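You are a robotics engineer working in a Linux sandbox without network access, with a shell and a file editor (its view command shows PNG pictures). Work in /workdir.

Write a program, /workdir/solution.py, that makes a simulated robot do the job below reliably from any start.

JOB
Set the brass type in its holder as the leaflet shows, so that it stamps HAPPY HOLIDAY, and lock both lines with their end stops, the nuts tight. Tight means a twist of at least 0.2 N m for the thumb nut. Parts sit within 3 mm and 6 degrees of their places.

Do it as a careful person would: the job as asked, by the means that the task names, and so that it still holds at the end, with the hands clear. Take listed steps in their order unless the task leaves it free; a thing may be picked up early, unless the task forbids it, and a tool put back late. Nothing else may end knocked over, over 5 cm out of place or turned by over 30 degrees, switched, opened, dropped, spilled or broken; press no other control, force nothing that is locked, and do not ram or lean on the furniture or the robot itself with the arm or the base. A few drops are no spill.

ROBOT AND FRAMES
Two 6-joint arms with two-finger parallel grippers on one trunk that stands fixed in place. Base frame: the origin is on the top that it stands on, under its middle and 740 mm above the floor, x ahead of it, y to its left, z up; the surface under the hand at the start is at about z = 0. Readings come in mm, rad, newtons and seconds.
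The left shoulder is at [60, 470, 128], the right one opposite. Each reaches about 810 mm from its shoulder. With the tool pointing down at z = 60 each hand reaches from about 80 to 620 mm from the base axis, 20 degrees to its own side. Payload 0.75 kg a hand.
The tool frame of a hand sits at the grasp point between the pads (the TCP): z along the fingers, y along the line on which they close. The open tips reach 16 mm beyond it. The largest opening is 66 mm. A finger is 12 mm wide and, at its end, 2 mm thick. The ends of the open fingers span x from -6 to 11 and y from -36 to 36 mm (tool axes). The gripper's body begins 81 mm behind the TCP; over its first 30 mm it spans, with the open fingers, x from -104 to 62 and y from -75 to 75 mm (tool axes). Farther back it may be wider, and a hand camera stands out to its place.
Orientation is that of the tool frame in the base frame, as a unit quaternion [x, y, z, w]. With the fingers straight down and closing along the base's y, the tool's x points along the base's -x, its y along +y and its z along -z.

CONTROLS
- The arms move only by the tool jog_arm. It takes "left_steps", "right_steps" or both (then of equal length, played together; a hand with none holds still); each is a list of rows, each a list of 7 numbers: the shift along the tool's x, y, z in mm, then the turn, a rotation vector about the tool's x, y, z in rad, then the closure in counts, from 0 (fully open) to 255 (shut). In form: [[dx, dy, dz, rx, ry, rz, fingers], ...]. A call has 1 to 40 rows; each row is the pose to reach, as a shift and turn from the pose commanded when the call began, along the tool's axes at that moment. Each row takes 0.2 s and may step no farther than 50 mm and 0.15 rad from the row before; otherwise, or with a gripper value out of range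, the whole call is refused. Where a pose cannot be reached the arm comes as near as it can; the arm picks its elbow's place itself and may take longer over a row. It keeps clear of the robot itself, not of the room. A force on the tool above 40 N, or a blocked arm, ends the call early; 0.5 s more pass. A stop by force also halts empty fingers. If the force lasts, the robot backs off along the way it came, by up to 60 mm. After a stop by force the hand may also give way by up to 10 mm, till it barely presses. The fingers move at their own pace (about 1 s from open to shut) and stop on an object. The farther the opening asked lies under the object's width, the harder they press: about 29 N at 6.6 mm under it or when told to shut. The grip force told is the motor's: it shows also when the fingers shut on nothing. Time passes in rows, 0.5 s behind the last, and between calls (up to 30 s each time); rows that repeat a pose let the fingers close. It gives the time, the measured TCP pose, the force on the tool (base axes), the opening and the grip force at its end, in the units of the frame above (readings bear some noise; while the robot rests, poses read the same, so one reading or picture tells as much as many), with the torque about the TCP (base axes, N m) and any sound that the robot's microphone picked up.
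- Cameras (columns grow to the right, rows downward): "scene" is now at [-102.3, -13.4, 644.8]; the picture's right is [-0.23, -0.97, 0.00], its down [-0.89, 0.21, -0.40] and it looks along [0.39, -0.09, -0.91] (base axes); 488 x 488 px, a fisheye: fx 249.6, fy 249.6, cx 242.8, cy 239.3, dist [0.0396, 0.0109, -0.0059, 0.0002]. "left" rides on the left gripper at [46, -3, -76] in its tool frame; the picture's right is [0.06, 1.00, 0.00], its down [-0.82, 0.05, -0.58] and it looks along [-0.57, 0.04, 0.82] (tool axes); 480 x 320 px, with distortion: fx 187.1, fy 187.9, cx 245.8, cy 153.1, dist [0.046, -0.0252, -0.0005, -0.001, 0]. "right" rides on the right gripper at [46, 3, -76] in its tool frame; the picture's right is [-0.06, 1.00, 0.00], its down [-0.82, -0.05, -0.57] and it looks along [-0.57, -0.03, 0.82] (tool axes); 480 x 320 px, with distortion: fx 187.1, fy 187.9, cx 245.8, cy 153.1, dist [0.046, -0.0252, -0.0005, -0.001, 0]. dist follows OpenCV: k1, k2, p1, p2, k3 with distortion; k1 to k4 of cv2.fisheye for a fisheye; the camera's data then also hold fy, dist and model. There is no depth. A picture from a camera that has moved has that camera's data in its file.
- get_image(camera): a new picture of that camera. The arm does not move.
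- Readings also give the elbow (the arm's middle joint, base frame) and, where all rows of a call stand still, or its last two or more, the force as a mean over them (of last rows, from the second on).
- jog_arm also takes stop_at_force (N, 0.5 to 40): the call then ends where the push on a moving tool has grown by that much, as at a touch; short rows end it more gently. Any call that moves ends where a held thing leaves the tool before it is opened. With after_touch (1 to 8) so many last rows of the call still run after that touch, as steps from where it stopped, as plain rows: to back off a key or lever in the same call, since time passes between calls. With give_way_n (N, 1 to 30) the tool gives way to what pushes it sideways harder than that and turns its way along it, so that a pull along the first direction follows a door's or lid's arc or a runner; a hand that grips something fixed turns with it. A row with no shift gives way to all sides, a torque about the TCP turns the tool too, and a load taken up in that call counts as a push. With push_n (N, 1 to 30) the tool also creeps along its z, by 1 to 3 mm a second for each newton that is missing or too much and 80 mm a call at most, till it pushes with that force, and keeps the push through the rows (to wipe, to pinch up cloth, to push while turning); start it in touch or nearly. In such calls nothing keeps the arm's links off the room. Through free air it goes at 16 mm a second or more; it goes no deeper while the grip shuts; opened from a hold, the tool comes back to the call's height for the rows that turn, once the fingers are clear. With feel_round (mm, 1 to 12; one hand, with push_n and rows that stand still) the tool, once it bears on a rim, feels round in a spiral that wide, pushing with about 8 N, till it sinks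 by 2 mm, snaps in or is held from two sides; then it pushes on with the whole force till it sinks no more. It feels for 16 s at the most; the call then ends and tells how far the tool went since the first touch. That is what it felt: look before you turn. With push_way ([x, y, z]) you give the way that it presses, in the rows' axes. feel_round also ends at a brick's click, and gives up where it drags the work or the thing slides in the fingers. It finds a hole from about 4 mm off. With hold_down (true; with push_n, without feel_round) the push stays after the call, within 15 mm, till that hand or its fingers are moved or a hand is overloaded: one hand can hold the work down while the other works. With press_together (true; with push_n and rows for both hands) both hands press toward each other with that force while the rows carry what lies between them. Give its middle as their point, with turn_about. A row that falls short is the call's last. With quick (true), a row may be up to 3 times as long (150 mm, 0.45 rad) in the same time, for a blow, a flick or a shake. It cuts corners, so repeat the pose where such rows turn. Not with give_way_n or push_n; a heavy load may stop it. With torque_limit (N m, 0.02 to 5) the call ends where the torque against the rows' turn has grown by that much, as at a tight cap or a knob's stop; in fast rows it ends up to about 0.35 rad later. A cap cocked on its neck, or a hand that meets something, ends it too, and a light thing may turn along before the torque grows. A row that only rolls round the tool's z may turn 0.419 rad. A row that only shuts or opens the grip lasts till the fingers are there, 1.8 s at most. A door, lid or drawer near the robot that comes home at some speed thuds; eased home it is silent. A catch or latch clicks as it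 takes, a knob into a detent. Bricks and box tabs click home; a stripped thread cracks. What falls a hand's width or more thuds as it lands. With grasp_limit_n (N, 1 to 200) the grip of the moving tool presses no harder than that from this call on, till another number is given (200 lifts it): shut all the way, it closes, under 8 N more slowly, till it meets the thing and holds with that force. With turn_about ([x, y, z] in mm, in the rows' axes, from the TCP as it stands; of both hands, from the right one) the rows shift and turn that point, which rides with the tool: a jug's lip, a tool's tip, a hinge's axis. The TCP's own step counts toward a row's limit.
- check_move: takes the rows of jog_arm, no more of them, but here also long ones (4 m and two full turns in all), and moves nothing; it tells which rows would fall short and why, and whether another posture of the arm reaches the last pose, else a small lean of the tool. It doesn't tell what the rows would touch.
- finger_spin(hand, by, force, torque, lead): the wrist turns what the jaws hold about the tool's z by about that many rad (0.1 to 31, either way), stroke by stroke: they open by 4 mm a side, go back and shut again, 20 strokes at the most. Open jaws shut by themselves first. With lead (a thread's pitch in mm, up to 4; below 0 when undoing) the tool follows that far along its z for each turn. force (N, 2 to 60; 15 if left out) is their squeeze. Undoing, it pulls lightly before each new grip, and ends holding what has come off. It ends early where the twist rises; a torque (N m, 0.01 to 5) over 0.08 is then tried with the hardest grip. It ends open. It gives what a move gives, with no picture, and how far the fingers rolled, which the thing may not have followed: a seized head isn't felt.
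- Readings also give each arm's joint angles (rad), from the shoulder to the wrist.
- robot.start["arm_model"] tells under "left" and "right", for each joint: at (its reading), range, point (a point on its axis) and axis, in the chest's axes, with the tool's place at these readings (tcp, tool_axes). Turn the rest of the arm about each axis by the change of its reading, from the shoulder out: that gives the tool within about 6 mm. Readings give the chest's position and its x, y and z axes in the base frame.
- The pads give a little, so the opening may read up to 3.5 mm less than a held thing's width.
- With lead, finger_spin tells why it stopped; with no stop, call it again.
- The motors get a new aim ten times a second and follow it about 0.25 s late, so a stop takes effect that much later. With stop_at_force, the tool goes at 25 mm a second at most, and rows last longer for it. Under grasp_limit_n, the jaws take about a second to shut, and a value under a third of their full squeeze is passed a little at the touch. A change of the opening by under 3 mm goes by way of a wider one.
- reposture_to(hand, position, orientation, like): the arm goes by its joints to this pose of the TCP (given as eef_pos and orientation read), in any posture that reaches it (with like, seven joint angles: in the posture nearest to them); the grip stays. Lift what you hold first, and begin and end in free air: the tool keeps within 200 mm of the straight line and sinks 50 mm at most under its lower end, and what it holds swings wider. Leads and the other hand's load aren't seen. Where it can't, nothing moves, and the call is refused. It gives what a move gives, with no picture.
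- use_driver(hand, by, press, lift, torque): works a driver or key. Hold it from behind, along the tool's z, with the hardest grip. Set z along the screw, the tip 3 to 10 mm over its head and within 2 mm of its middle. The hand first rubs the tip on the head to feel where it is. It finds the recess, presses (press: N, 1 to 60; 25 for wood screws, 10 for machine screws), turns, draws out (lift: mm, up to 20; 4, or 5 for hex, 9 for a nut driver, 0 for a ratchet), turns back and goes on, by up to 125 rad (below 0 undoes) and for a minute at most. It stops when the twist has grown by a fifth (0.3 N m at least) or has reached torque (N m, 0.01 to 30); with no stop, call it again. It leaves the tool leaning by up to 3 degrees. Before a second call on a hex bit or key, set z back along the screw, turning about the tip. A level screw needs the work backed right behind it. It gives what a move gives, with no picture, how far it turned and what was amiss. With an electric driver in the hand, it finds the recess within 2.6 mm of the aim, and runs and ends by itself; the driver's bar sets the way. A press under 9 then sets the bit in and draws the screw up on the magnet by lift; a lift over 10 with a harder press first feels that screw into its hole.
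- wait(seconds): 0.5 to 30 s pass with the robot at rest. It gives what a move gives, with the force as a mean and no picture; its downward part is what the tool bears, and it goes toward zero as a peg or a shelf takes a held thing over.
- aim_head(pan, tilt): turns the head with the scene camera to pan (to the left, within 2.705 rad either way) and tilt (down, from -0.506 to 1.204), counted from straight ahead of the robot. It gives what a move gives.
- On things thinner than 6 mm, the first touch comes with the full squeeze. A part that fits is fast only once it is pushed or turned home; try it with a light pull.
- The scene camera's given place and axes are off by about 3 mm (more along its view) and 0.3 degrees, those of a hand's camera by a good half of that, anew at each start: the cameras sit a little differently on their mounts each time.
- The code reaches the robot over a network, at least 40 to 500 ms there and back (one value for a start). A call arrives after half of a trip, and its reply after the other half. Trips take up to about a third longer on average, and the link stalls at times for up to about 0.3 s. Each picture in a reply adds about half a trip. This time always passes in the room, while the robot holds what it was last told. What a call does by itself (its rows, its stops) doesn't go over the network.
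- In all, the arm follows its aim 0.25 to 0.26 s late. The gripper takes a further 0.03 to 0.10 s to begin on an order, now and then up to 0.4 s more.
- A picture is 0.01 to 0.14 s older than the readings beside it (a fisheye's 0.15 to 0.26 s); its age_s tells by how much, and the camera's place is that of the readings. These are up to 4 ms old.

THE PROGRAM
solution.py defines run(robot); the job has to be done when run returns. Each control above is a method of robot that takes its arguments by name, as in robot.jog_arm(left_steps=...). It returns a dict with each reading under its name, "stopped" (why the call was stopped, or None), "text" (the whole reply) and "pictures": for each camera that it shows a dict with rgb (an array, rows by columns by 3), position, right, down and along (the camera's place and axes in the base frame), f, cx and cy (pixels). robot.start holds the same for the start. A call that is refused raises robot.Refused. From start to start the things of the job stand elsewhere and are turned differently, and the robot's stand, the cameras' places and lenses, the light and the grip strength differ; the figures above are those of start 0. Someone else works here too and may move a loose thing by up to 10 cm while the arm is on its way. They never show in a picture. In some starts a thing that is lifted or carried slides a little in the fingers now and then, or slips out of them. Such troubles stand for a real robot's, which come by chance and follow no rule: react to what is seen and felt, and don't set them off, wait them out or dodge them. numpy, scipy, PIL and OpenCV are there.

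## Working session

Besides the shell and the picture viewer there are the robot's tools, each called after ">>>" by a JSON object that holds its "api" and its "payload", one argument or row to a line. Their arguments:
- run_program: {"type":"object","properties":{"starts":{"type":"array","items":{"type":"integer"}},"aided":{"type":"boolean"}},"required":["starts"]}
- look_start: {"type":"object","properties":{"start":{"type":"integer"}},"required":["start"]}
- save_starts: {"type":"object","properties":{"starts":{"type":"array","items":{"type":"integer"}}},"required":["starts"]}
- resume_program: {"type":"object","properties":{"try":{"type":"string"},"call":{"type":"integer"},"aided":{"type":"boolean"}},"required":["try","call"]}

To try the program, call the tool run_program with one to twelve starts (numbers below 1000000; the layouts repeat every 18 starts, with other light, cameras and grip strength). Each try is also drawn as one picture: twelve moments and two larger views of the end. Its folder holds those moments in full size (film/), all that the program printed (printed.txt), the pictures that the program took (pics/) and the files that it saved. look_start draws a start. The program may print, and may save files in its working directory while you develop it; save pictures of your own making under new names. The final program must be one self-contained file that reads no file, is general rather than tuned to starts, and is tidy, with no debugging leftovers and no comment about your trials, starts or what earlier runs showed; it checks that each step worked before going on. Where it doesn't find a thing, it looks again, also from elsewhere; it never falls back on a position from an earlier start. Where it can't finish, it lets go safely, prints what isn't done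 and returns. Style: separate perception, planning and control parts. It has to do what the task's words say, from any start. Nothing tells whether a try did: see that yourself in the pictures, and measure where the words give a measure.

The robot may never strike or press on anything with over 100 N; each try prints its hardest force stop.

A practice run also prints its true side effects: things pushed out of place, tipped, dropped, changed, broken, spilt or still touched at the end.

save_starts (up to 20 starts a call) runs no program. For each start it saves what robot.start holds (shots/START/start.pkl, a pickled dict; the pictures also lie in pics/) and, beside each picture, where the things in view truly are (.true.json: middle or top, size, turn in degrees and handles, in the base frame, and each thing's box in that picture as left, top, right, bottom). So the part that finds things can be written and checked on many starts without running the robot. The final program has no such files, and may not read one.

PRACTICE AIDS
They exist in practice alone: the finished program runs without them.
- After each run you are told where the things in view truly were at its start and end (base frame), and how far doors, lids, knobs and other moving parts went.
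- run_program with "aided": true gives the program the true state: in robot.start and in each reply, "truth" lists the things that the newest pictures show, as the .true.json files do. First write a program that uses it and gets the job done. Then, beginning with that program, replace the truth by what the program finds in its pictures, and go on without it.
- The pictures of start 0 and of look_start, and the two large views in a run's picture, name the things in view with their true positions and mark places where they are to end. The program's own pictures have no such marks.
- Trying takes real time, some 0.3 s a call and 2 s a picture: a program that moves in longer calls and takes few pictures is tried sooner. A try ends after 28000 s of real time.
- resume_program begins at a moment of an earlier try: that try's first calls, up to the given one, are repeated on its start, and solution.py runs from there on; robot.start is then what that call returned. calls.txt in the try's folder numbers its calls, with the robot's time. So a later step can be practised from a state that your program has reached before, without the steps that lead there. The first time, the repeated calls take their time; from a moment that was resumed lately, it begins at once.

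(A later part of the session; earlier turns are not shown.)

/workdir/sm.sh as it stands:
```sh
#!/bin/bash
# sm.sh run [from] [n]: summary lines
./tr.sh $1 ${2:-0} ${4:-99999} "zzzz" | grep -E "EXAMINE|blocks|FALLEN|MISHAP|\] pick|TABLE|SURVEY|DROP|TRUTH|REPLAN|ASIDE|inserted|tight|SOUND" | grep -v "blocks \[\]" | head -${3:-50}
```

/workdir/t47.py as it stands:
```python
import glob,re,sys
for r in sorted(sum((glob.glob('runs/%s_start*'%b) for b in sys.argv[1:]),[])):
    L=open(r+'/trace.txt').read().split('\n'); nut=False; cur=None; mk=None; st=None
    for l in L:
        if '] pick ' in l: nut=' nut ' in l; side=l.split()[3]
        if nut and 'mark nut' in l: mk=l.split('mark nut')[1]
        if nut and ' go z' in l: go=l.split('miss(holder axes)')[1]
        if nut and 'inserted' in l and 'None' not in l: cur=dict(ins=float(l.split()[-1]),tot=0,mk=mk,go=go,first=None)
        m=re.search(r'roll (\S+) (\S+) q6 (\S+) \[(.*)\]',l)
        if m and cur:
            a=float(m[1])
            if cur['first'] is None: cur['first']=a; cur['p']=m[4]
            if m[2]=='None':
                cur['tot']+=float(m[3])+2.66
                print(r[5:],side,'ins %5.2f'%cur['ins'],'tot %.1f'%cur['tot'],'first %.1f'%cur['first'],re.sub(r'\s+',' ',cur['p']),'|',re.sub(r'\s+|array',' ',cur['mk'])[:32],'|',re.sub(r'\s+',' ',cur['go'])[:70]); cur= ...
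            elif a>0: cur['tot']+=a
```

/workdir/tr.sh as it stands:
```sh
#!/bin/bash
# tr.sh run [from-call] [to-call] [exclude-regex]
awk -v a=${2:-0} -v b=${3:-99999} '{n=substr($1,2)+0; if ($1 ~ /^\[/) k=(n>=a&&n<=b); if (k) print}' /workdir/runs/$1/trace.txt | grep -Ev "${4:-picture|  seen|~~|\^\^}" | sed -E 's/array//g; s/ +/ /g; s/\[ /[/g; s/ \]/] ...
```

>>> {"api": "run_program", "payload": {
  "starts": [0,3,4,7,9,1,2,5,12,14,15,16],
  "aided": true
}}

```text
start 0: the program ran to its end; ended at 3628 s after 1257 calls; force stops 0; side effects: ft nut0 is still touched; picture: runs/022_start0/film.png
truly, at the start (base frame, mm): brass star type middle [408.0, -264.0, 12.0], turned -48.0 degrees; brass type letter h middle [292.0, 277.0, 17.0], turned -44.0 degrees; brass type letter a middle [207.0, -121.0, 17.0], turned -91.0 degrees; brass type letter p middle [259.0, 367.0, 17.0], turned -12.0 degrees; brass type letter p middle [370.0, 155.0, 12.0], turned -92.0 degrees; brass type letter y middle [206.0, -217.0, 17.0], turned -91.0 degrees; brass star type middle [207.0, 469.0, 12.0], turned 166.0 degrees; brass type letter h middle [132.0, 325.0, 12.0], turned 146.0 degrees; brass type letter o middle [368.0, -116.0, 12.0], turned 147.0 degrees; brass type letter l middle [371.0, 74.0, 12.0], turned -29.0 degrees; brass type letter i middle [20.0, -237.0, 12.0], turned 15.0 degrees; brass type letter d middle [143.0, 19.0, 12.0], turned -94.0 degrees; brass type letter a middle [263.0, -122.0, 17.0], turned -91.0 degrees; brass type letter y middle [262.0, -218.0, 17.0], turned -91.0 degrees; end stop middle [-48.0, 94.0, 5.0], turned 48.0 degrees; end stop middle [-53.0, -105.0, 5.0], turned 21.0 degrees
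truly, at the end (base frame, mm): brass star type middle [408.0, -264.0, 12.0], turned -48.0 degrees; brass type letter a middle [207.0, -121.0, 17.0], turned -91.0 degrees; brass type letter p middle [259.0, 367.0, 17.0], turned -12.0 degrees; brass type letter p middle [370.0, 155.0, 12.0], turned -92.0 degrees; brass type letter y middle [206.0, -217.0, 17.0], turned -91.0 degrees; brass star type middle [207.0, 469.0, 12.0], turned 166.0 degrees; brass type letter h middle [132.0, 325.0, 12.0], turned 146.0 degrees; brass type letter o middle [195.0, -19.0, 24.0], turned -90.0 degrees; brass type letter l middle [195.0, -3.0, 24.0], turned -90.0 degrees; brass type letter i middle [195.0, 9.0, 24.0], turned -90.0 degrees; brass type letter d middle [195.0, 23.0, 24.0], turned -90.0 degrees; brass type letter a middle [263.0, -122.0, 17.0], turned -91.0 degrees; brass type letter y middle [262.0, -218.0, 17.0], turned -91.0 degrees; end stop middle [102.0, 119.0, 11.0], turned 30.0 degrees; end stop middle [195.0, 119.0, 17.0], turned 90.0 degrees; thumb nut middle [196.0, 118.0, 38.0], turned -133.0 degrees
Setback: the right arm stopped: stopped in row 14 (right hand): the held thing left the tool; the commanded pose is now the measured one
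Setback: the left arm stopped: stopped in row 9 (left hand): the held thing left the tool; the commanded pose is now the measured one
SystemExit: dev time cap
calls 1257 sim 3628 real 3903

start 3: the program ran to its end; ended at 3810 s after 1030 calls; force stops 0; side effects: none; picture: runs/022_start3/film.png
truly, at the start (base frame, mm): brass star type middle [459.0, 19.0, 12.0], turned -2.0 degrees; brass type letter h middle [399.0, 212.0, 12.0], turned 74.0 degrees; brass type letter a middle [94.0, -18.0, 12.0], turned -5.0 degrees; brass type letter p middle [198.0, 261.0, 12.0], turned -17.0 degrees; brass type letter p middle [449.0, 371.0, 12.0], turned 69.0 degrees; brass type letter y middle [203.0, -38.0, 12.0], turned 25.0 degrees; brass star type middle [393.0, 542.0, 12.0], turned -87.0 degrees; brass type letter h middle [277.0, 412.0, 17.0], turned -91.0 degrees; brass type letter o middle [319.0, -302.0, 12.0], turned -149.0 degrees; brass type letter l middle [411.0, 86.0, 12.0], turned -72.0 degrees; brass type letter i middle [198.0, -174.0, 12.0], turned 56.0 degrees; brass type letter d middle [471.0, 247.0, 12.0], turned 93.0 degrees; brass type letter a middle [348.0, -93.0, 17.0], turned -90.0 degrees; brass type letter y middle [348.0, -189.0, 17.0], turned -90.0 degrees; end stop middle [182.0, 66.0, 5.0], turned -161.0 degrees; end stop middle [215.0, 10.0, 5.0], turned -171.0 degrees
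truly, at the end (base frame, mm): brass star type middle [459.0, 19.0, 12.0], turned -2.0 degrees; brass type letter h middle [399.0, 212.0, 12.0], turned 74.0 degrees; brass type letter a middle [94.0, -18.0, 12.0], turned -5.0 degrees; brass type letter p middle [198.0, 261.0, 12.0], turned -17.0 degrees; brass type letter p middle [449.0, 371.0, 12.0], turned 69.0 degrees; brass type letter y middle [203.0, -38.0, 12.0], turned 25.0 degrees; brass star type middle [393.0, 542.0, 12.0], turned -87.0 degrees; brass type letter h middle [277.0, 412.0, 17.0], turned -91.0 degrees; brass type letter o middle [213.0, 50.0, 9.0], turned -159.0 degrees; brass type letter l middle [408.0, 42.0, 11.0], turned -16.0 degrees; brass type letter d middle [448.0, 121.0, 9.0], turned -102.0 degrees; brass type letter a middle [348.0, -93.0, 17.0], turned -90.0 degrees; brass type letter y middle [348.0, -189.0, 17.0], turned -90.0 degrees; end stop middle [181.0, 67.0, 5.0], turned -159.0 degrees; end stop middle [140.0, 150.0, 5.0], turned 165.0 degrees; thumb nut middle [151.0, 252.0, 6.0], turned 106.0 degrees
Setback: no way to bring O to its place
Setback: no way to bring O to its place
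Setback: no way to bring O to its place
Setback: no way to bring O to its place
Setback: no way to bring O to its place
Setback: no way to bring O to its place
Setback: no way to bring O to its place
Setback: no way to bring O to its place
Setback: no way to bring O to its place
SystemExit: dev time cap
calls 1030 sim 3810 real 3902

start 4: the program ran to its end; ended at 3729 s after 1106 calls; force stops 0; side effects: none; picture: runs/022_start4/film.png
truly, at the start (base frame, mm): brass star type middle [434.0, 103.0, 12.0], turned 145.0 degrees; brass type letter h middle [372.0, 403.0, 17.0], turned -99.0 degrees; brass type letter a middle [359.0, -34.0, 17.0], turned -113.0 degrees; brass type letter p middle [94.0, 293.0, 12.0], turned 157.0 degrees; brass type letter p middle [470.0, 148.0, 12.0], turned 168.0 degrees; brass type letter y middle [322.0, -122.0, 17.0], turned -113.0 degrees; brass star type middle [333.0, 597.0, 12.0], turned 6.0 degrees; brass type letter h middle [331.0, 507.0, 17.0], turned -99.0 degrees; brass type letter o middle [436.0, -173.0, 9.0], turned 155.0 degrees; brass type letter l middle [439.0, 253.0, 12.0], turned 18.0 degrees; brass type letter i middle [235.0, 102.0, 12.0], turned -144.0 degrees; brass type letter d middle [154.0, 326.0, 12.0], turned 95.0 degrees; brass type letter a middle [411.0, -55.0, 17.0], turned -113.0 degrees; brass type letter y middle [373.0, -144.0, 17.0], turned -113.0 degrees; end stop middle [234.0, 278.0, 5.0], turned -87.0 degrees; end stop middle [172.0, 158.0, 5.0], turned -63.0 degrees
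truly, at the end (base frame, mm): brass star type middle [434.0, 103.0, 12.0], turned 145.0 degrees; brass type letter h middle [372.0, 403.0, 17.0], turned -99.0 degrees; brass type letter a middle [359.0, -34.0, 17.0], turned -113.0 degrees; brass type letter p middle [94.0, 293.0, 12.0], turned 157.0 degrees; brass type letter p middle [470.0, 148.0, 12.0], turned 168.0 degrees; brass type letter y middle [322.0, -122.0, 17.0], turned -113.0 degrees; brass star type middle [333.0, 597.0, 12.0], turned 6.0 degrees; brass type letter h middle [331.0, 507.0, 17.0], turned -99.0 degrees; brass type letter o middle [295.0, 81.0, 24.0], turned -90.0 degrees; brass type letter l middle [456.0, 380.0, 7.0], turned 111.0 degrees; brass type letter i middle [472.0, 401.0, 5.0], turned 44.0 degrees; brass type letter d middle [346.0, 488.0, 17.0], turned 101.0 degrees; brass type letter a middle [411.0, -55.0, 17.0], turned -113.0 degrees; brass type letter y middle [373.0, -144.0, 17.0], turned -113.0 degrees; end stop middle [234.0, 278.0, 5.0], turned -87.0 degrees; end stop middle [436.0, 362.0, 11.0], turned -46.0 degrees
Setback: no way to bring L to its place
Setback: no way to bring L to its place
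Setback: no way to bring L to its place
Setback: no way to bring L to its place
Setback: no way to bring L to its place
Setback: no way to bring L to its place
Setback: no way to bring L to its place
Setback: no way to bring L to its place
Setback: no way to bring L to its place
Setback: no way to bring L to its place
Setback: no way to bring L to its place
Setback: no way to bring L to its place
Setback: no way to bring L to its place
SystemExit: dev time cap
calls 1106 sim 3729 real 3907

start 7: the program ran to its end; ended at 1571 s after 564 calls; force stops 0; side effects: none; picture: runs/022_start7/film.png
truly, at the start (base frame, mm): brass star type middle [447.0, 13.0, 12.0], turned 132.0 degrees; brass type letter h middle [469.0, 66.0, 12.0], turned -101.0 degrees; brass type letter a middle [252.0, -140.0, 12.0], turned 138.0 degrees; brass type letter p middle [203.0, 468.0, 12.0], turned 103.0 degrees; brass type letter p middle [468.0, 187.0, 12.0], turned -172.0 degrees; brass type letter y middle [352.0, -219.0, 17.0], turned -91.0 degrees; brass star type middle [403.0, 546.0, 12.0], turned 126.0 degrees; brass type letter h middle [382.0, 448.0, 17.0], turned -109.0 degrees; brass type letter o middle [489.0, -127.0, 12.0], turned -31.0 degrees; brass type letter l middle [238.0, 142.0, 12.0], turned 96.0 degrees; brass type letter i middle [301.0, 32.0, 12.0], turned 5.0 degrees; brass type letter d middle [275.0, 253.0, 12.0], turned 111.0 degrees; brass type letter a middle [409.0, -124.0, 17.0], turned -91.0 degrees; brass type letter y middle [408.0, -220.0, 17.0], turned -91.0 degrees; end stop middle [288.0, 111.0, 5.0], turned -99.0 degrees; end stop middle [201.0, -32.0, 5.0], turned -110.0 degrees
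truly, at the end (base frame, mm): brass star type middle [447.0, 13.0, 12.0], turned 132.0 degrees; brass type letter h middle [469.0, 66.0, 12.0], turned -101.0 degrees; brass type letter a middle [177.0, -122.0, 12.0], turned 140.0 degrees; brass type letter p middle [203.0, 468.0, 12.0], turned 103.0 degrees; brass type letter p middle [468.0, 187.0, 12.0], turned -172.0 degrees; brass type letter y middle [352.0, -219.0, 17.0], turned -91.0 degrees; brass star type middle [403.0, 546.0, 12.0], turned 126.0 degrees; brass type letter h middle [382.0, 448.0, 17.0], turned -109.0 degrees; brass type letter o middle [345.0, 31.0, 24.0], turned -90.0 degrees; brass type letter l middle [345.0, 47.0, 24.0], turned -90.0 degrees; brass type letter i middle [345.0, 59.0, 24.0], turned -90.0 degrees; brass type letter d middle [345.0, 73.0, 24.0], turned -90.0 degrees; brass type letter a middle [409.0, -124.0, 17.0], turned -91.0 degrees; brass type letter y middle [408.0, -220.0, 17.0], turned -91.0 degrees; end stop middle [288.0, 111.0, 5.0], turned -99.0 degrees; end stop middle [345.0, 170.0, 17.0], turned 89.0 degrees
Both lines are set and locked.
calls 564 sim 1571 real 1736

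start 9: the program ran to its end; ended at 2268 s after 762 calls; force stops 0; side effects: none; picture: runs/022_start9/film.png
truly, at the start (base frame, mm): brass star type middle [487.0, -43.0, 12.0], turned 159.0 degrees; brass type letter h middle [377.0, 395.0, 17.0], turned -88.0 degrees; brass type letter a middle [342.0, -43.0, 17.0], turned -90.0 degrees; brass type letter p middle [212.0, 598.0, 12.0], turned -119.0 degrees; brass type letter p middle [562.0, 395.0, 12.0], turned -84.0 degrees; brass type letter y middle [342.0, -139.0, 17.0], turned -90.0 degrees; brass star type middle [468.0, 590.0, 12.0], turned -21.0 degrees; brass type letter h middle [317.0, 488.0, 17.0], turned -88.0 degrees; brass type letter o middle [451.0, 28.0, 12.0], turned 4.0 degrees; brass type letter l middle [487.0, 235.0, 12.0], turned 109.0 degrees; brass type letter i middle [135.0, 55.0, 12.0], turned 164.0 degrees; brass type letter d middle [454.0, 320.0, 12.0], turned 98.0 degrees; brass type letter a middle [398.0, -43.0, 17.0], turned -90.0 degrees; brass type letter y middle [398.0, -139.0, 17.0], turned -90.0 degrees; end stop middle [186.0, 306.0, 5.0], turned 50.0 degrees; end stop middle [263.0, 32.0, 5.0], turned -67.0 degrees
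truly, at the end (base frame, mm): brass star type middle [487.0, -43.0, 12.0], turned 159.0 degrees; brass type letter h middle [377.0, 395.0, 17.0], turned -88.0 degrees; brass type letter a middle [342.0, -43.0, 17.0], turned -90.0 degrees; brass type letter p middle [212.0, 598.0, 12.0], turned -119.0 degrees; brass type letter p middle [562.0, 395.0, 12.0], turned -84.0 degrees; brass type letter y middle [342.0, -139.0, 17.0], turned -90.0 degrees; brass star type middle [468.0, 590.0, 12.0], turned -21.0 degrees; brass type letter h middle [317.0, 488.0, 17.0], turned -88.0 degrees; brass type letter o middle [345.0, 81.0, 24.0], turned -90.0 degrees; brass type letter l middle [345.0, 97.0, 24.0], turned -90.0 degrees; brass type letter d middle [47.0, 125.0, 12.0], turned 121.0 degrees; brass type letter a middle [398.0, -43.0, 17.0], turned -90.0 degrees; brass type letter y middle [398.0, -139.0, 17.0], turned -90.0 degrees; end stop middle [186.0, 306.0, 5.0], turned 50.0 degrees; end stop middle [116.0, 179.0, 5.0], turned 48.0 degrees; thumb nut middle [242.0, 153.0, 6.0], turned 97.0 degrees
Setback: no way to bring I to its place
Setback: no way to bring I to its place
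Setback: no way to bring I to its place
Setback: no way to bring I to its place
Setback: no way to bring I to its place
Setback: no way to bring I to its place
Setback: no way to bring I to its place
Setback: no way to bring I to its place
Setback: no way to bring I to its place
Setback: no way to bring I to its place
Setback: no way to bring I to its place
Setback: no way to bring I to its place
Setback: no way to bring I to its place
Setback: no way to bring I to its place
Not done: I, D, stop, nut
calls 762 sim 2268 real 2341

start 1: the program ran to its end; ended at 1040 s after 396 calls; force stops 0; side effects: none; picture: runs/022_start1/film.png
truly, at the start (base frame, mm): brass star type middle [453.0, 134.0, 12.0], turned -134.0 degrees; brass type letter h middle [401.0, 322.0, 17.0], turned 77.0 degrees; brass type letter a middle [354.0, -91.0, 17.0], turned -89.0 degrees; brass type letter p middle [176.0, 355.0, 12.0], turned 103.0 degrees; brass type letter p middle [124.0, 138.0, 12.0], turned -97.0 degrees; brass type letter y middle [355.0, -187.0, 17.0], turned -89.0 degrees; brass star type middle [247.0, 444.0, 12.0], turned -2.0 degrees; brass type letter h middle [329.0, 433.0, 17.0], turned -89.0 degrees; brass type letter o middle [583.0, -217.0, 12.0], turned 146.0 degrees; brass type letter l middle [292.0, 168.0, 12.0], turned 43.0 degrees; brass type letter i middle [168.0, -67.0, 12.0], turned -23.0 degrees; brass type letter d middle [452.0, 349.0, 12.0], turned 159.0 degrees; brass type letter a middle [410.0, -90.0, 17.0], turned -89.0 degrees; brass type letter y middle [411.0, -186.0, 17.0], turned -89.0 degrees; end stop middle [155.0, 201.0, 5.0], turned -114.0 degrees; end stop middle [250.0, -6.0, 5.0], turned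 -126.0 degrees
truly, at the end (base frame, mm): brass star type middle [453.0, 134.0, 12.0], turned -134.0 degrees; brass type letter h middle [401.0, 322.0, 17.0], turned 77.0 degrees; brass type letter a middle [354.0, -91.0, 17.0], turned -89.0 degrees; brass type letter p middle [176.0, 355.0, 12.0], turned 103.0 degrees; brass type letter p middle [124.0, 138.0, 12.0], turned -97.0 degrees; brass type letter y middle [355.0, -187.0, 17.0], turned -89.0 degrees; brass star type middle [247.0, 444.0, 12.0], turned -2.0 degrees; brass type letter h middle [329.0, 433.0, 17.0], turned -89.0 degrees; brass type letter o middle [583.0, -217.0, 12.0], turned 146.0 degrees; brass type letter l middle [292.0, 168.0, 12.0], turned 43.0 degrees; brass type letter i middle [168.0, -67.0, 12.0], turned -23.0 degrees; brass type letter d middle [452.0, 349.0, 12.0], turned 159.0 degrees; brass type letter a middle [410.0, -90.0, 17.0], turned -89.0 degrees; brass type letter y middle [411.0, -186.0, 17.0], turned -89.0 degrees; end stop middle [396.0, 169.0, 17.0], turned -90.0 degrees; end stop middle [345.0, 168.0, 17.0], turned -90.0 degrees
Both lines are set and locked.
calls 396 sim 1040 real 1173

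start 2: the program ran to its end; ended at 1133 s after 487 calls; force stops 0; side effects: none; picture: runs/022_start2/film.png
truly, at the start (base frame, mm): brass star type middle [446.0, -57.0, 12.0], turned 169.0 degrees; brass type letter h middle [392.0, 231.0, 17.0], turned -79.0 degrees; brass type letter a middle [328.0, -184.0, 17.0], turned -90.0 degrees; brass type letter p middle [221.0, 199.0, 12.0], turned 69.0 degrees; brass type letter p middle [492.0, 70.0, 12.0], turned -154.0 degrees; brass type letter y middle [328.0, -280.0, 17.0], turned -90.0 degrees; brass star type middle [482.0, 272.0, 12.0], turned -129.0 degrees; brass type letter h middle [323.0, 307.0, 17.0], turned 42.0 degrees; brass type letter o middle [495.0, -156.0, 12.0], turned -44.0 degrees; brass type letter l middle [440.0, 286.0, 12.0], turned -133.0 degrees; brass type letter i middle [182.0, -220.0, 12.0], turned -160.0 degrees; brass type letter d middle [290.0, 54.0, 12.0], turned -44.0 degrees; brass type letter a middle [384.0, -184.0, 17.0], turned -90.0 degrees; brass type letter y middle [395.0, -271.0, 17.0], turned 125.0 degrees; end stop middle [145.0, 127.0, 5.0], turned -119.0 degrees; end stop middle [271.0, -68.0, 5.0], turned -97.0 degrees
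truly, at the end (base frame, mm): brass star type middle [446.0, -57.0, 12.0], turned 169.0 degrees; brass type letter h middle [392.0, 231.0, 17.0], turned -79.0 degrees; brass type letter a middle [328.0, -184.0, 17.0], turned -90.0 degrees; brass type letter p middle [221.0, 199.0, 12.0], turned 69.0 degrees; brass type letter p middle [492.0, 70.0, 12.0], turned -154.0 degrees; brass type letter y middle [328.0, -280.0, 17.0], turned -90.0 degrees; brass star type middle [482.0, 272.0, 12.0], turned -129.0 degrees; brass type letter h middle [323.0, 307.0, 17.0], turned 42.0 degrees; brass type letter o middle [495.0, -156.0, 12.0], turned -44.0 degrees; brass type letter l middle [440.0, 286.0, 12.0], turned -133.0 degrees; brass type letter i middle [182.0, -220.0, 12.0], turned -160.0 degrees; brass type letter d middle [290.0, 54.0, 12.0], turned -44.0 degrees; brass type letter a middle [384.0, -184.0, 17.0], turned -90.0 degrees; brass type letter y middle [395.0, -271.0, 17.0], turned 125.0 degrees; end stop middle [396.0, 69.0, 17.0], turned -90.0 degrees; end stop middle [345.0, 69.0, 17.0], turned -91.0 degrees
Both lines are set and locked.
calls 487 sim 1133 real 1307

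start 5: the program ran to its end; ended at 1056 s after 389 calls; force stops 0; side effects: none; picture: runs/022_start5/film.png
truly, at the start (base frame, mm): brass star type middle [378.0, -48.0, 12.0], turned 47.0 degrees; brass type letter h middle [378.0, 397.0, 17.0], turned 146.0 degrees; brass type letter a middle [272.0, -20.0, 17.0], turned -91.0 degrees; brass type letter p middle [349.0, 591.0, 12.0], turned -15.0 degrees; brass type letter p middle [119.0, 175.0, 12.0], turned 171.0 degrees; brass type letter y middle [270.0, -116.0, 17.0], turned -91.0 degrees; brass star type middle [117.0, 280.0, 12.0], turned -46.0 degrees; brass type letter h middle [310.0, 499.0, 17.0], turned -91.0 degrees; brass type letter o middle [415.0, 5.0, 12.0], turned -49.0 degrees; brass type letter l middle [296.0, 357.0, 17.0], turned 90.0 degrees; brass type letter i middle [223.0, -226.0, 12.0], turned 76.0 degrees; brass type letter d middle [234.0, 257.0, 12.0], turned -129.0 degrees; brass type letter a middle [328.0, -21.0, 17.0], turned -91.0 degrees; brass type letter y middle [326.0, -117.0, 17.0], turned -91.0 degrees; end stop middle [207.0, 132.0, 5.0], turned 16.0 degrees; end stop middle [180.0, -1.0, 5.0], turned 98.0 degrees
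truly, at the end (base frame, mm): brass star type middle [378.0, -48.0, 12.0], turned 47.0 degrees; brass type letter h middle [378.0, 397.0, 17.0], turned 146.0 degrees; brass type letter a middle [272.0, -20.0, 17.0], turned -91.0 degrees; brass type letter p middle [349.0, 591.0, 12.0], turned -15.0 degrees; brass type letter p middle [118.0, 175.0, 12.0], turned 172.0 degrees; brass type letter y middle [270.0, -116.0, 17.0], turned -91.0 degrees; brass star type middle [117.0, 280.0, 12.0], turned -46.0 degrees; brass type letter h middle [310.0, 499.0, 17.0], turned -91.0 degrees; brass type letter o middle [415.0, 5.0, 12.0], turned -49.0 degrees; brass type letter l middle [296.0, 357.0, 17.0], turned 90.0 degrees; brass type letter i middle [223.0, -226.0, 12.0], turned 76.0 degrees; brass type letter d middle [234.0, 257.0, 12.0], turned -129.0 degrees; brass type letter a middle [328.0, -21.0, 17.0], turned -91.0 degrees; brass type letter y middle [326.0, -117.0, 17.0], turned -91.0 degrees; end stop middle [295.0, 220.0, 17.0], turned -90.0 degrees; end stop middle [345.0, 219.0, 17.0], turned 90.0 degrees
Both lines are set and locked.
calls 389 sim 1056 real 1180

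start 12: the program ran to its end; ended at 1002 s after 380 calls; force stops 0; side effects: none; picture: runs/022_start12/film.png
truly, at the start (base frame, mm): brass star type middle [443.0, -244.0, 12.0], turned -123.0 degrees; brass type letter h middle [333.0, 350.0, 17.0], turned -85.0 degrees; brass type letter a middle [340.0, -91.0, 17.0], turned -94.0 degrees; brass type letter p middle [177.0, 311.0, 12.0], turned -2.0 degrees; brass type letter p middle [526.0, 307.0, 12.0], turned -169.0 degrees; brass type letter y middle [334.0, -186.0, 17.0], turned -94.0 degrees; brass star type middle [407.0, 471.0, 12.0], turned 22.0 degrees; brass type letter h middle [269.0, 441.0, 17.0], turned -85.0 degrees; brass type letter o middle [518.0, -101.0, 12.0], turned -9.0 degrees; brass type letter l middle [108.0, 186.0, 12.0], turned 180.0 degrees; brass type letter i middle [379.0, -341.0, 12.0], turned -78.0 degrees; brass type letter d middle [204.0, 141.0, 12.0], turned -124.0 degrees; brass type letter a middle [488.0, -159.0, 12.0], turned -112.0 degrees; brass type letter y middle [390.0, -190.0, 17.0], turned -94.0 degrees; end stop middle [224.0, 64.0, 5.0], turned -160.0 degrees; end stop middle [127.0, -83.0, 5.0], turned 139.0 degrees
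truly, at the end (base frame, mm): brass type letter h middle [333.0, 350.0, 17.0], turned -85.0 degrees; brass type letter a middle [340.0, -91.0, 17.0], turned -94.0 degrees; brass type letter p middle [177.0, 311.0, 12.0], turned -2.0 degrees; brass type letter p middle [526.0, 307.0, 12.0], turned -169.0 degrees; brass type letter y middle [334.0, -186.0, 17.0], turned -94.0 degrees; brass star type middle [407.0, 471.0, 12.0], turned 22.0 degrees; brass type letter h middle [269.0, 441.0, 17.0], turned -85.0 degrees; brass type letter o middle [518.0, -101.0, 12.0], turned -9.0 degrees; brass type letter l middle [108.0, 186.0, 12.0], turned 180.0 degrees; brass type letter i middle [379.0, -341.0, 12.0], turned -78.0 degrees; brass type letter d middle [204.0, 141.0, 12.0], turned -124.0 degrees; brass type letter a middle [488.0, -159.0, 12.0], turned -112.0 degrees; brass type letter y middle [390.0, -190.0, 17.0], turned -94.0 degrees; end stop middle [395.0, 170.0, 17.0], turned 90.0 degrees; end stop middle [346.0, 169.0, 17.0], turned 88.0 degrees; thumb nut middle [345.0, 169.0, 28.0], turned -69.0 degrees
Setback: test
Both lines are set and locked.
calls 380 sim 1002 real 1163

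start 14: the program ran to its end; ended at 1603 s after 603 calls; force stops 0; side effects: none; picture: runs/022_start14/film.png
truly, at the start (base frame, mm): brass star type middle [417.0, -129.0, 17.0], turned -35.0 degrees; brass type letter h middle [371.0, 315.0, 17.0], turned -86.0 degrees; brass type letter a middle [342.0, -93.0, 17.0], turned -90.0 degrees; brass type letter p middle [331.0, 525.0, 12.0], turned -64.0 degrees; brass type letter p middle [431.0, 358.0, 12.0], turned 101.0 degrees; brass type letter y middle [274.0, 5.0, 12.0], turned 144.0 degrees; brass star type middle [184.0, 386.0, 12.0], turned 130.0 degrees; brass type letter h middle [332.0, 416.0, 17.0], turned 28.0 degrees; brass type letter o middle [441.0, -329.0, 12.0], turned -66.0 degrees; brass type letter l middle [532.0, 199.0, 12.0], turned -104.0 degrees; brass type letter i middle [142.0, -116.0, 12.0], turned -70.0 degrees; brass type letter d middle [127.0, 212.0, 12.0], turned 4.0 degrees; brass type letter a middle [466.0, -28.0, 12.0], turned -92.0 degrees; brass type letter y middle [398.0, -189.0, 17.0], turned -90.0 degrees; end stop middle [241.0, 158.0, 5.0], turned 124.0 degrees; end stop middle [158.0, 51.0, 5.0], turned -163.0 degrees
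truly, at the end (base frame, mm): brass star type middle [417.0, -129.0, 17.0], turned -35.0 degrees; brass type letter h middle [371.0, 315.0, 17.0], turned -86.0 degrees; brass type letter a middle [342.0, -93.0, 17.0], turned -90.0 degrees; brass type letter p middle [331.0, 525.0, 12.0], turned -64.0 degrees; brass type letter p middle [431.0, 358.0, 12.0], turned 101.0 degrees; brass type letter y middle [274.0, 5.0, 12.0], turned 144.0 degrees; brass star type middle [184.0, 386.0, 12.0], turned 130.0 degrees; brass type letter h middle [332.0, 416.0, 17.0], turned 28.0 degrees; brass type letter o middle [441.0, -329.0, 12.0], turned -66.0 degrees; brass type letter i middle [142.0, -116.0, 12.0], turned -70.0 degrees; brass type letter d middle [127.0, 212.0, 12.0], turned 4.0 degrees; brass type letter a middle [466.0, -28.0, 12.0], turned -92.0 degrees; brass type letter y middle [398.0, -189.0, 17.0], turned -90.0 degrees; end stop middle [395.0, 170.0, 17.0], turned 90.0 degrees; end stop middle [345.0, 169.0, 17.0], turned -90.0 degrees; thumb nut middle [395.0, 169.0, 28.0], turned -60.0 degrees
Setback: the left arm stopped: stopped in row 9 (left hand): the held thing left the tool; the commanded pose is now the measured one
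Setback: the left arm stopped: stopped in row 7 (left hand): the held thing left the tool; the commanded pose is now the measured one
Setback: the nut was upside down
Both lines are set and locked.
calls 603 sim 1603 real 1763

start 15: the program ran to its end; ended at 1650 s after 725 calls; force stops 0; side effects: none; picture: runs/022_start15/film.png
truly, at the start (base frame, mm): brass star type middle [398.0, -319.0, 12.0], turned -156.0 degrees; brass type letter h middle [298.0, 241.0, 17.0], turned -90.0 degrees; brass type letter a middle [242.0, -193.0, 17.0], turned -90.0 degrees; brass type letter p middle [150.0, 335.0, 12.0], turned 141.0 degrees; brass type letter p middle [316.0, 295.0, 17.0], turned 62.0 degrees; brass type letter y middle [103.0, -143.0, 12.0], turned -163.0 degrees; brass star type middle [134.0, 266.0, 12.0], turned -85.0 degrees; brass type letter h middle [242.0, 337.0, 17.0], turned -90.0 degrees; brass type letter o middle [382.0, -273.0, 12.0], turned -44.0 degrees; brass type letter l middle [464.0, 183.0, 12.0], turned 54.0 degrees; brass type letter i middle [72.0, -208.0, 12.0], turned 97.0 degrees; brass type letter d middle [369.0, 47.0, 12.0], turned 124.0 degrees; brass type letter a middle [298.0, -193.0, 17.0], turned -90.0 degrees; brass type letter y middle [298.0, -289.0, 17.0], turned -90.0 degrees; end stop middle [72.0, 73.0, 5.0], turned 122.0 degrees; end stop middle [117.0, -79.0, 5.0], turned 167.0 degrees
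truly, at the end (base frame, mm): brass star type middle [398.0, -319.0, 12.0], turned -156.0 degrees; brass type letter h middle [298.0, 241.0, 17.0], turned -90.0 degrees; brass type letter a middle [242.0, -193.0, 17.0], turned -90.0 degrees; brass type letter p middle [150.0, 335.0, 12.0], turned 141.0 degrees; brass type letter p middle [316.0, 295.0, 17.0], turned 62.0 degrees; brass type letter y middle [103.0, -143.0, 12.0], turned -163.0 degrees; brass star type middle [134.0, 266.0, 12.0], turned -85.0 degrees; brass type letter h middle [242.0, 337.0, 17.0], turned -90.0 degrees; brass type letter o middle [382.0, -273.0, 12.0], turned -44.0 degrees; brass type letter l middle [464.0, 183.0, 12.0], turned 54.0 degrees; brass type letter i middle [72.0, -208.0, 12.0], turned 97.0 degrees; brass type letter d middle [369.0, 47.0, 12.0], turned 124.0 degrees; brass type letter a middle [298.0, -193.0, 17.0], turned -90.0 degrees; brass type letter y middle [298.0, -289.0, 17.0], turned -90.0 degrees; end stop middle [245.0, 70.0, 17.0], turned 89.0 degrees; end stop middle [294.0, 70.0, 17.0], turned 90.0 degrees
Setback: the nut was upside down
Setback: nut is not between the fingers as it should be
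Both lines are set and locked.
calls 725 sim 1650 real 2026

start 16: the program ran to its end; ended at 1573 s after 639 calls; force stops 0; side effects: none; picture: runs/022_start16/film.png
truly, at the start (base frame, mm): brass star type middle [551.0, -160.0, 12.0], turned -68.0 degrees; brass type letter h middle [404.0, 387.0, 17.0], turned 133.0 degrees; brass type letter a middle [320.0, -64.0, 17.0], turned 16.0 degrees; brass type letter p middle [176.0, 398.0, 12.0], turned -180.0 degrees; brass type letter p middle [470.0, 248.0, 12.0], turned 163.0 degrees; brass type letter y middle [131.0, -82.0, 12.0], turned 7.0 degrees; brass star type middle [335.0, 442.0, 17.0], turned -34.0 degrees; brass type letter h middle [351.0, 487.0, 17.0], turned -175.0 degrees; brass type letter o middle [564.0, -46.0, 12.0], turned 1.0 degrees; brass type letter l middle [290.0, 127.0, 12.0], turned 156.0 degrees; brass type letter i middle [242.0, -224.0, 12.0], turned 111.0 degrees; brass type letter d middle [452.0, 178.0, 12.0], turned 97.0 degrees; brass type letter a middle [393.0, -61.0, 17.0], turned -91.0 degrees; brass type letter y middle [391.0, -157.0, 17.0], turned -91.0 degrees; end stop middle [242.0, 201.0, 5.0], turned 146.0 degrees; end stop middle [208.0, 70.0, 5.0], turned 168.0 degrees
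truly, at the end (base frame, mm): brass star type middle [551.0, -160.0, 12.0], turned -68.0 degrees; brass type letter h middle [404.0, 387.0, 17.0], turned 133.0 degrees; brass type letter a middle [320.0, -64.0, 17.0], turned 16.0 degrees; brass type letter p middle [176.0, 398.0, 12.0], turned -180.0 degrees; brass type letter p middle [470.0, 248.0, 12.0], turned 163.0 degrees; brass type letter y middle [131.0, -82.0, 12.0], turned 7.0 degrees; brass star type middle [335.0, 442.0, 17.0], turned -34.0 degrees; brass type letter h middle [351.0, 487.0, 17.0], turned -175.0 degrees; brass type letter o middle [564.0, -46.0, 12.0], turned 1.0 degrees; brass type letter l middle [290.0, 127.0, 12.0], turned 156.0 degrees; brass type letter i middle [242.0, -224.0, 12.0], turned 111.0 degrees; brass type letter d middle [452.0, 178.0, 12.0], turned 97.0 degrees; brass type letter a middle [393.0, -61.0, 17.0], turned -91.0 degrees; brass type letter y middle [391.0, -157.0, 17.0], turned -91.0 degrees; end stop middle [396.0, 168.0, 17.0], turned 88.0 degrees; end stop middle [346.0, 170.0, 17.0], turned 88.0 degrees
Setback: the nut was upside down
Setback: the nut was upside down
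Both lines are set and locked.
calls 639 sim 1573 real 1861
```

```bash
cd /workdir; for s in 1 2 5 12; do echo == $s; W=120 ./sm.sh 022_start$s 0 60 | grep -E "inserted|tight|MISHAP" | tr '\n' ';' | sed 's/\[[0-9]* \([0-9]*s\)\]//g; s/inserted //g; s/\(\.[0-9][0-9]\)[0-9]*/\1/g'; echo; done; python3 t47.py 022 | cut -c1-80; for s in 14 15 16; do echo == $s; W=150 ./sm.sh 022_start$s 0 70 | grep -v "blocks\|TRUTH \[\]\|tight False" | sed 's/\(\.[0-9][0-9]\)[0-9]*/\1/g'; done
```

```text
== 1
 0.51; 1.93; pull True; 1.59; tight True; pull False; None; has_nut False; pull False; pull True; 0.56; tight True;
== 2
 0.08; 0.27; pull False; None; has_nut False; pull False; pull False; pull True; 0.34; tight False; tight True; pull False; pull True; 0.53; tight False; tight True;
== 5
 -0.43; -0.81; pull False; None; has_nut False; pull True; -0.09; tight True; pull True; 1.46; tight True;
== 12
 -0.12; 3.05; pull True; 1.78; MISHAP test; has_nut True; tight False; tight True; pull True; 1.29; tight True;
== 14
[9 26s] TABLE parts unexplained 20
[88 328s] SURVEY parts **AADEHHILNOPPYYnnss unexplained []
[90 328s] pick left nut standing [132.3 113. 12.] yaw -0 way 270 0 0 gap 7 cost 0.0 final
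[100 350s] DROP flip
[100 350s] ASIDE
[113 371s] pick left block lying [80. 140. 12.] yaw 30 way 0 36 0 gap 7 cost 3.0 relay [71.7 144.8 15.9] yaw -30
[133 418s] pick left block lying [76.8 141.8 26.] yaw -30 way 0 36 0 gap 7 cost 3.0 relay [58.7 152.3 13.4] yaw -30
[152 461s] pick left nut standing [71.2 71.4 11.8] yaw -0 way 30 12 0 gap 7 cost 1.0 relay [480. 180. 12.] yaw -120
[155 470s] REPLAN
[161 486s] TABLE parts HEPHANYA*YLP*DIOss unexplained [('block', ([76., 80.])), ('block', ([72., 154.]))]
[161 486s] TRUTH [('nut', [70.0, 145.0, 6.0], 180, 101.0)]
[170 504s] pick left stop standing [237.4 160.4 10.] yaw -56 way 0 0 0 gap 7 cost 0.0 final
[185 541s] inserted -0.74
[192 549s] pick left stop standing [155.4 53.2 10.] yaw -162 way 0 0 0 gap 7 cost 0.0 final
[211 596s] inserted -0.81
[218 604s] pick left nut standing [66.9 145.7 12.] yaw -0 way 270 0 0 gap 7 cost 0.0 final
[233 636s] MISHAP the left arm stopped: stopped in row 9 (left hand): the held thing left the tool; the commanded pose is now the measured one
[242 655s] TABLE parts HEPHANYA*YLP*DIOn unexplained [('block', ([28., 156.])), ('stop', ([634., -654.]))]
[242 655s] TRUTH [('nut', [27.0, 147.0, 6.0], 180, 105.0)]
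[252 687s] inserted has_nut False
[254 687s] pick left nut standing [23.4 147.9 12.] yaw -0 way 270 0 0 gap 7 cost 0.0 final
[265 714s] MISHAP the left arm stopped: stopped in row 7 (left hand): the held thing left the tool; the commanded pose is now the measured one
[275 736s] TABLE parts HEPHANYA*YLP*DIOn unexplained [('block', ([30., 162.]))]
[275 736s] TRUTH [('nut', [29.0, 153.0, 6.0], 180, 109.0)]
[285 767s] inserted has_nut False
[287 767s] pick left nut standing [25.1 153.1 12.] yaw -0 way 270 0 0 gap 7 cost 0.0 final
[308 818s] inserted pull False
[320 846s] inserted pull False
[320 846s] ASIDE
[331 876s] pick left block lying [480. 180. 12.] yaw 60 way 0 0 0 gap 7 cost 0.0 relay [480. 180. 12.] yaw -120
[347 924s] pick left block lying [480. 180. 12.] yaw -120 way 180 -42 0 gap 7 cost 3.5 relay [480. 189.6 15.9] yaw -90
[364 968s] pick left block lying [480. 183.7 26.] yaw -90 way 0 28 0 gap 7 cost 2.3 relay [480. 204.6 13.4] yaw -90
[382 1018s] MISHAP the nut was upside down
[387 1032s] TABLE parts HEPHANYA*YLP*DIOn unexplained [('block', ([488., 196.]))]
[394 1055s] inserted has_nut False
[394 1055s] pick left nut standing [480.9 190.6 12.] yaw 0 way 330 0 0 gap 7 cost 0.0 final
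[415 1107s] inserted pull True
[415 1107s] inserted 1.43
[473 1269s] tight True
[479 1275s] pick left nut standing [71.2 71.1 11.8] yaw -0 way 30 12 0 gap 7 cost 1.0 relay [260. 180. 12.] yaw -90
[503 1336s] inserted has_nut False
[503 1336s] pick left nut standing [260.2 181.1 11.9] yaw -90 way 30 0 0 gap 7 cost 0.0 final
[525 1390s] inserted pull True
[525 1390s] inserted 0.27
[594 1575s] tight True
== 15
[8 24s] TABLE parts unexplained 20
[81 281s] SURVEY parts **AADEHHILNOPPYYnnss unexplained []
[83 281s] pick left nut standing [185.4 -54.4 12.] yaw -0 way 330 0 0 gap 7 cost 0.0 final
[91 298s] DROP flip
[91 298s] ASIDE
[107 332s] pick right block lying [140. 0. 12.] yaw -60 way 180 -42 0 gap 7 cost 3.5 relay [148.3 -4.8 15.9] yaw 150
[133 392s] pick left block lying [143.2 -1.8 26.] yaw 150 way 90 0 0 gap 7 cost 0.0 relay [380. 120. 26.] yaw 180
[154 435s] pick left block lying [380. 120. 26.] yaw 180 way 0 36 0 gap 7 cost 3.0 relay [380. 144.6 13.4] yaw -90
[176 489s] TABLE parts PHE*DAYANOYsInPHL*s unexplained [('block', ([380., 142.]))]
[180 498s] pick left stop standing [117.3 -79.5 9.3] yaw -14 way 0 0 0 gap 7 cost 0.0 final
[199 540s] inserted -1.85
[206 547s] pick left stop standing [73.6 72.9 10.] yaw -59 way 0 -36 22 gap 7 cost 8.2 relay [140. 120. 10.] yaw -120
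[227 594s] pick left stop standing [140.5 119. 10.] yaw -120 way 0 0 0 gap 7 cost 0.0 final
[248 634s] inserted -0.57
[255 641s] pick left nut standing [378.9 135. 12.] yaw 0 way 270 0 0 gap 7 cost 0.0 final
[279 688s] inserted pull False
[279 688s] ASIDE
[292 710s] pick left block lying [160. 60. 12.] yaw 0 way 0 28 0 gap 7 cost 2.3 relay [90.4 140. 15.9] yaw 0
[318 760s] pick left block lying [96.3 140. 26.] yaw -0 way 180 -42 0 gap 7 cost 3.5 relay [75.4 140. 13.4] yaw 0
[338 808s] MISHAP the nut was upside down
[344 824s] TABLE parts PHE*DAYANOYInPHL*n unexplained []
[350 845s] inserted has_nut False
[352 845s] pick left nut standing [85.7 138.7 12.] yaw -0 way 300 0 0 gap 7 cost 0.0 final
[373 890s] inserted pull True
[373 890s] inserted -0.16
[427 1032s] tight True
[435 1049s] pick right nut standing [4.4 -88.4 12.] yaw -0 way 240 24 0 gap 7 cost 3.5 relay [160. 60. 12.] yaw 90
[457 1107s] MISHAP nut is not between the fingers as it should be
[466 1136s] TABLE parts PHE*DAYANOYIPHL* unexplained [('block', ([52., -118.]))]
[484 1192s] inserted has_nut False
[486 1192s] pick right nut standing [47.5 -123.7 12.] yaw -0 way 30 0 0 gap 7 cost 0.0 final
[513 1248s] inserted pull True
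[513 1248s] inserted 0.90
[713 1614s] tight True
== 16
[9 26s] TABLE parts unexplained 20
[89 342s] SURVEY parts **AADEHHILNOPPYYnnss unexplained []
[91 342s] pick left nut standing [164.6 133.2 12.] yaw 0 way 300 0 0 gap 7 cost 0.0 final
[100 360s] DROP flip
[100 360s] ASIDE
[113 380s] pick left block lying [100. 140. 12.] yaw -30 way 0 36 0 gap 7 cost 3.0 relay [91.7 144.8 15.9] yaw -30
[132 418s] pick left block lying [96.8 141.8 26.] yaw -30 way 0 36 0 gap 7 cost 3.0 relay [78.7 152.3 13.4] yaw -30
[151 458s] pick left nut standing [192.7 -38.7 12.] yaw 0 way 300 0 0 gap 7 cost 0.0 final
[161 481s] DROP flip
[161 481s] ASIDE
[174 500s] pick left block lying [240. 0. 12.] yaw 0 way 180 -42 0 gap 7 cost 3.5 relay [248.3 4.8 15.9] yaw -150
[202 553s] pick left block lying [243.2 1.8 26.] yaw -150 way 180 -42 0 gap 7 cost 3.5 relay [218.7 -67.7 13.4] yaw -30
[228 628s] TABLE parts H*HEPDANYALYIPO*ssn unexplained [('block', ([90., 146.]))]
[234 640s] pick left stop standing [242.6 204.4 10.] yaw -33 way 0 0 0 gap 7 cost 0.0 final
[252 680s] inserted 0.08
[259 687s] pick left stop standing [210.2 72.8 9.9] yaw -11 way 0 0 0 gap 7 cost 0.0 final
[275 725s] inserted -0.04
[282 732s] pick left nut standing [87.5 146.1 12.] yaw 0 way 270 0 0 gap 7 cost 0.0 final
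[304 776s] inserted pull False
[304 776s] ASIDE
[314 799s] pick left block lying [240. 140. 12.] yaw 30 way 0 28 0 gap 7 cost 2.3 relay [230.4 140. 15.9] yaw 0
[331 842s] pick left block lying [236.3 140. 26.] yaw -0 way 0 36 0 gap 7 cost 3.0 relay [252.3 161.3 13.4] yaw -120
[347 883s] MISHAP the nut was upside down
[352 896s] TABLE parts H*HEPDANYALYIPO*n unexplained [('block', ([248., 150.]))]
[360 920s] inserted has_nut False
[360 920s] pick left nut standing [245.8 153.2 12.] yaw 0 way 300 0 0 gap 7 cost 0.0 final
[382 968s] inserted pull True
[382 968s] inserted 1.58
[472 1168s] tight True
[478 1173s] pick left nut standing [228.7 -73.9 12.] yaw -30 way 330 0 0 gap 7 cost 0.0 final
[499 1216s] inserted pull False
[499 1216s] ASIDE
[510 1243s] pick left block lying [260. 220. 12.] yaw -30 way 0 28 0 gap 7 cost 2.3 relay [251.7 215.2 15.9] yaw 30
[526 1280s] pick left block lying [256.8 218.2 26.] yaw 30 way 0 36 0 gap 7 cost 3.0 relay [235.4 220. 13.4] yaw 0
[544 1324s] MISHAP the nut was upside down
[550 1338s] TABLE parts H*HEPDANYALYIPO* unexplained [('block', ([250., 212.]))]
[558 1362s] inserted has_nut False
[558 1362s] pick left nut standing [247. 214.7 12.] yaw 0 way 300 0 0 gap 7 cost 0.0 final
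[576 1405s] inserted pull True
[576 1405s] inserted 1.46
[632 1556s] tight TrueTraceback (most recent call last):
  File "/workdir/t47.py", line 8, in <module>
    if nut and 'inserted' in l and 'None' not in l: cur=dict(ins=float(l.split()[-1]),tot=0,mk=mk,go=go,first=None)
                                                                 ~~~~~^^^^^^^^^^^^^^^
ValueError: could not convert string to float: 'False'
```

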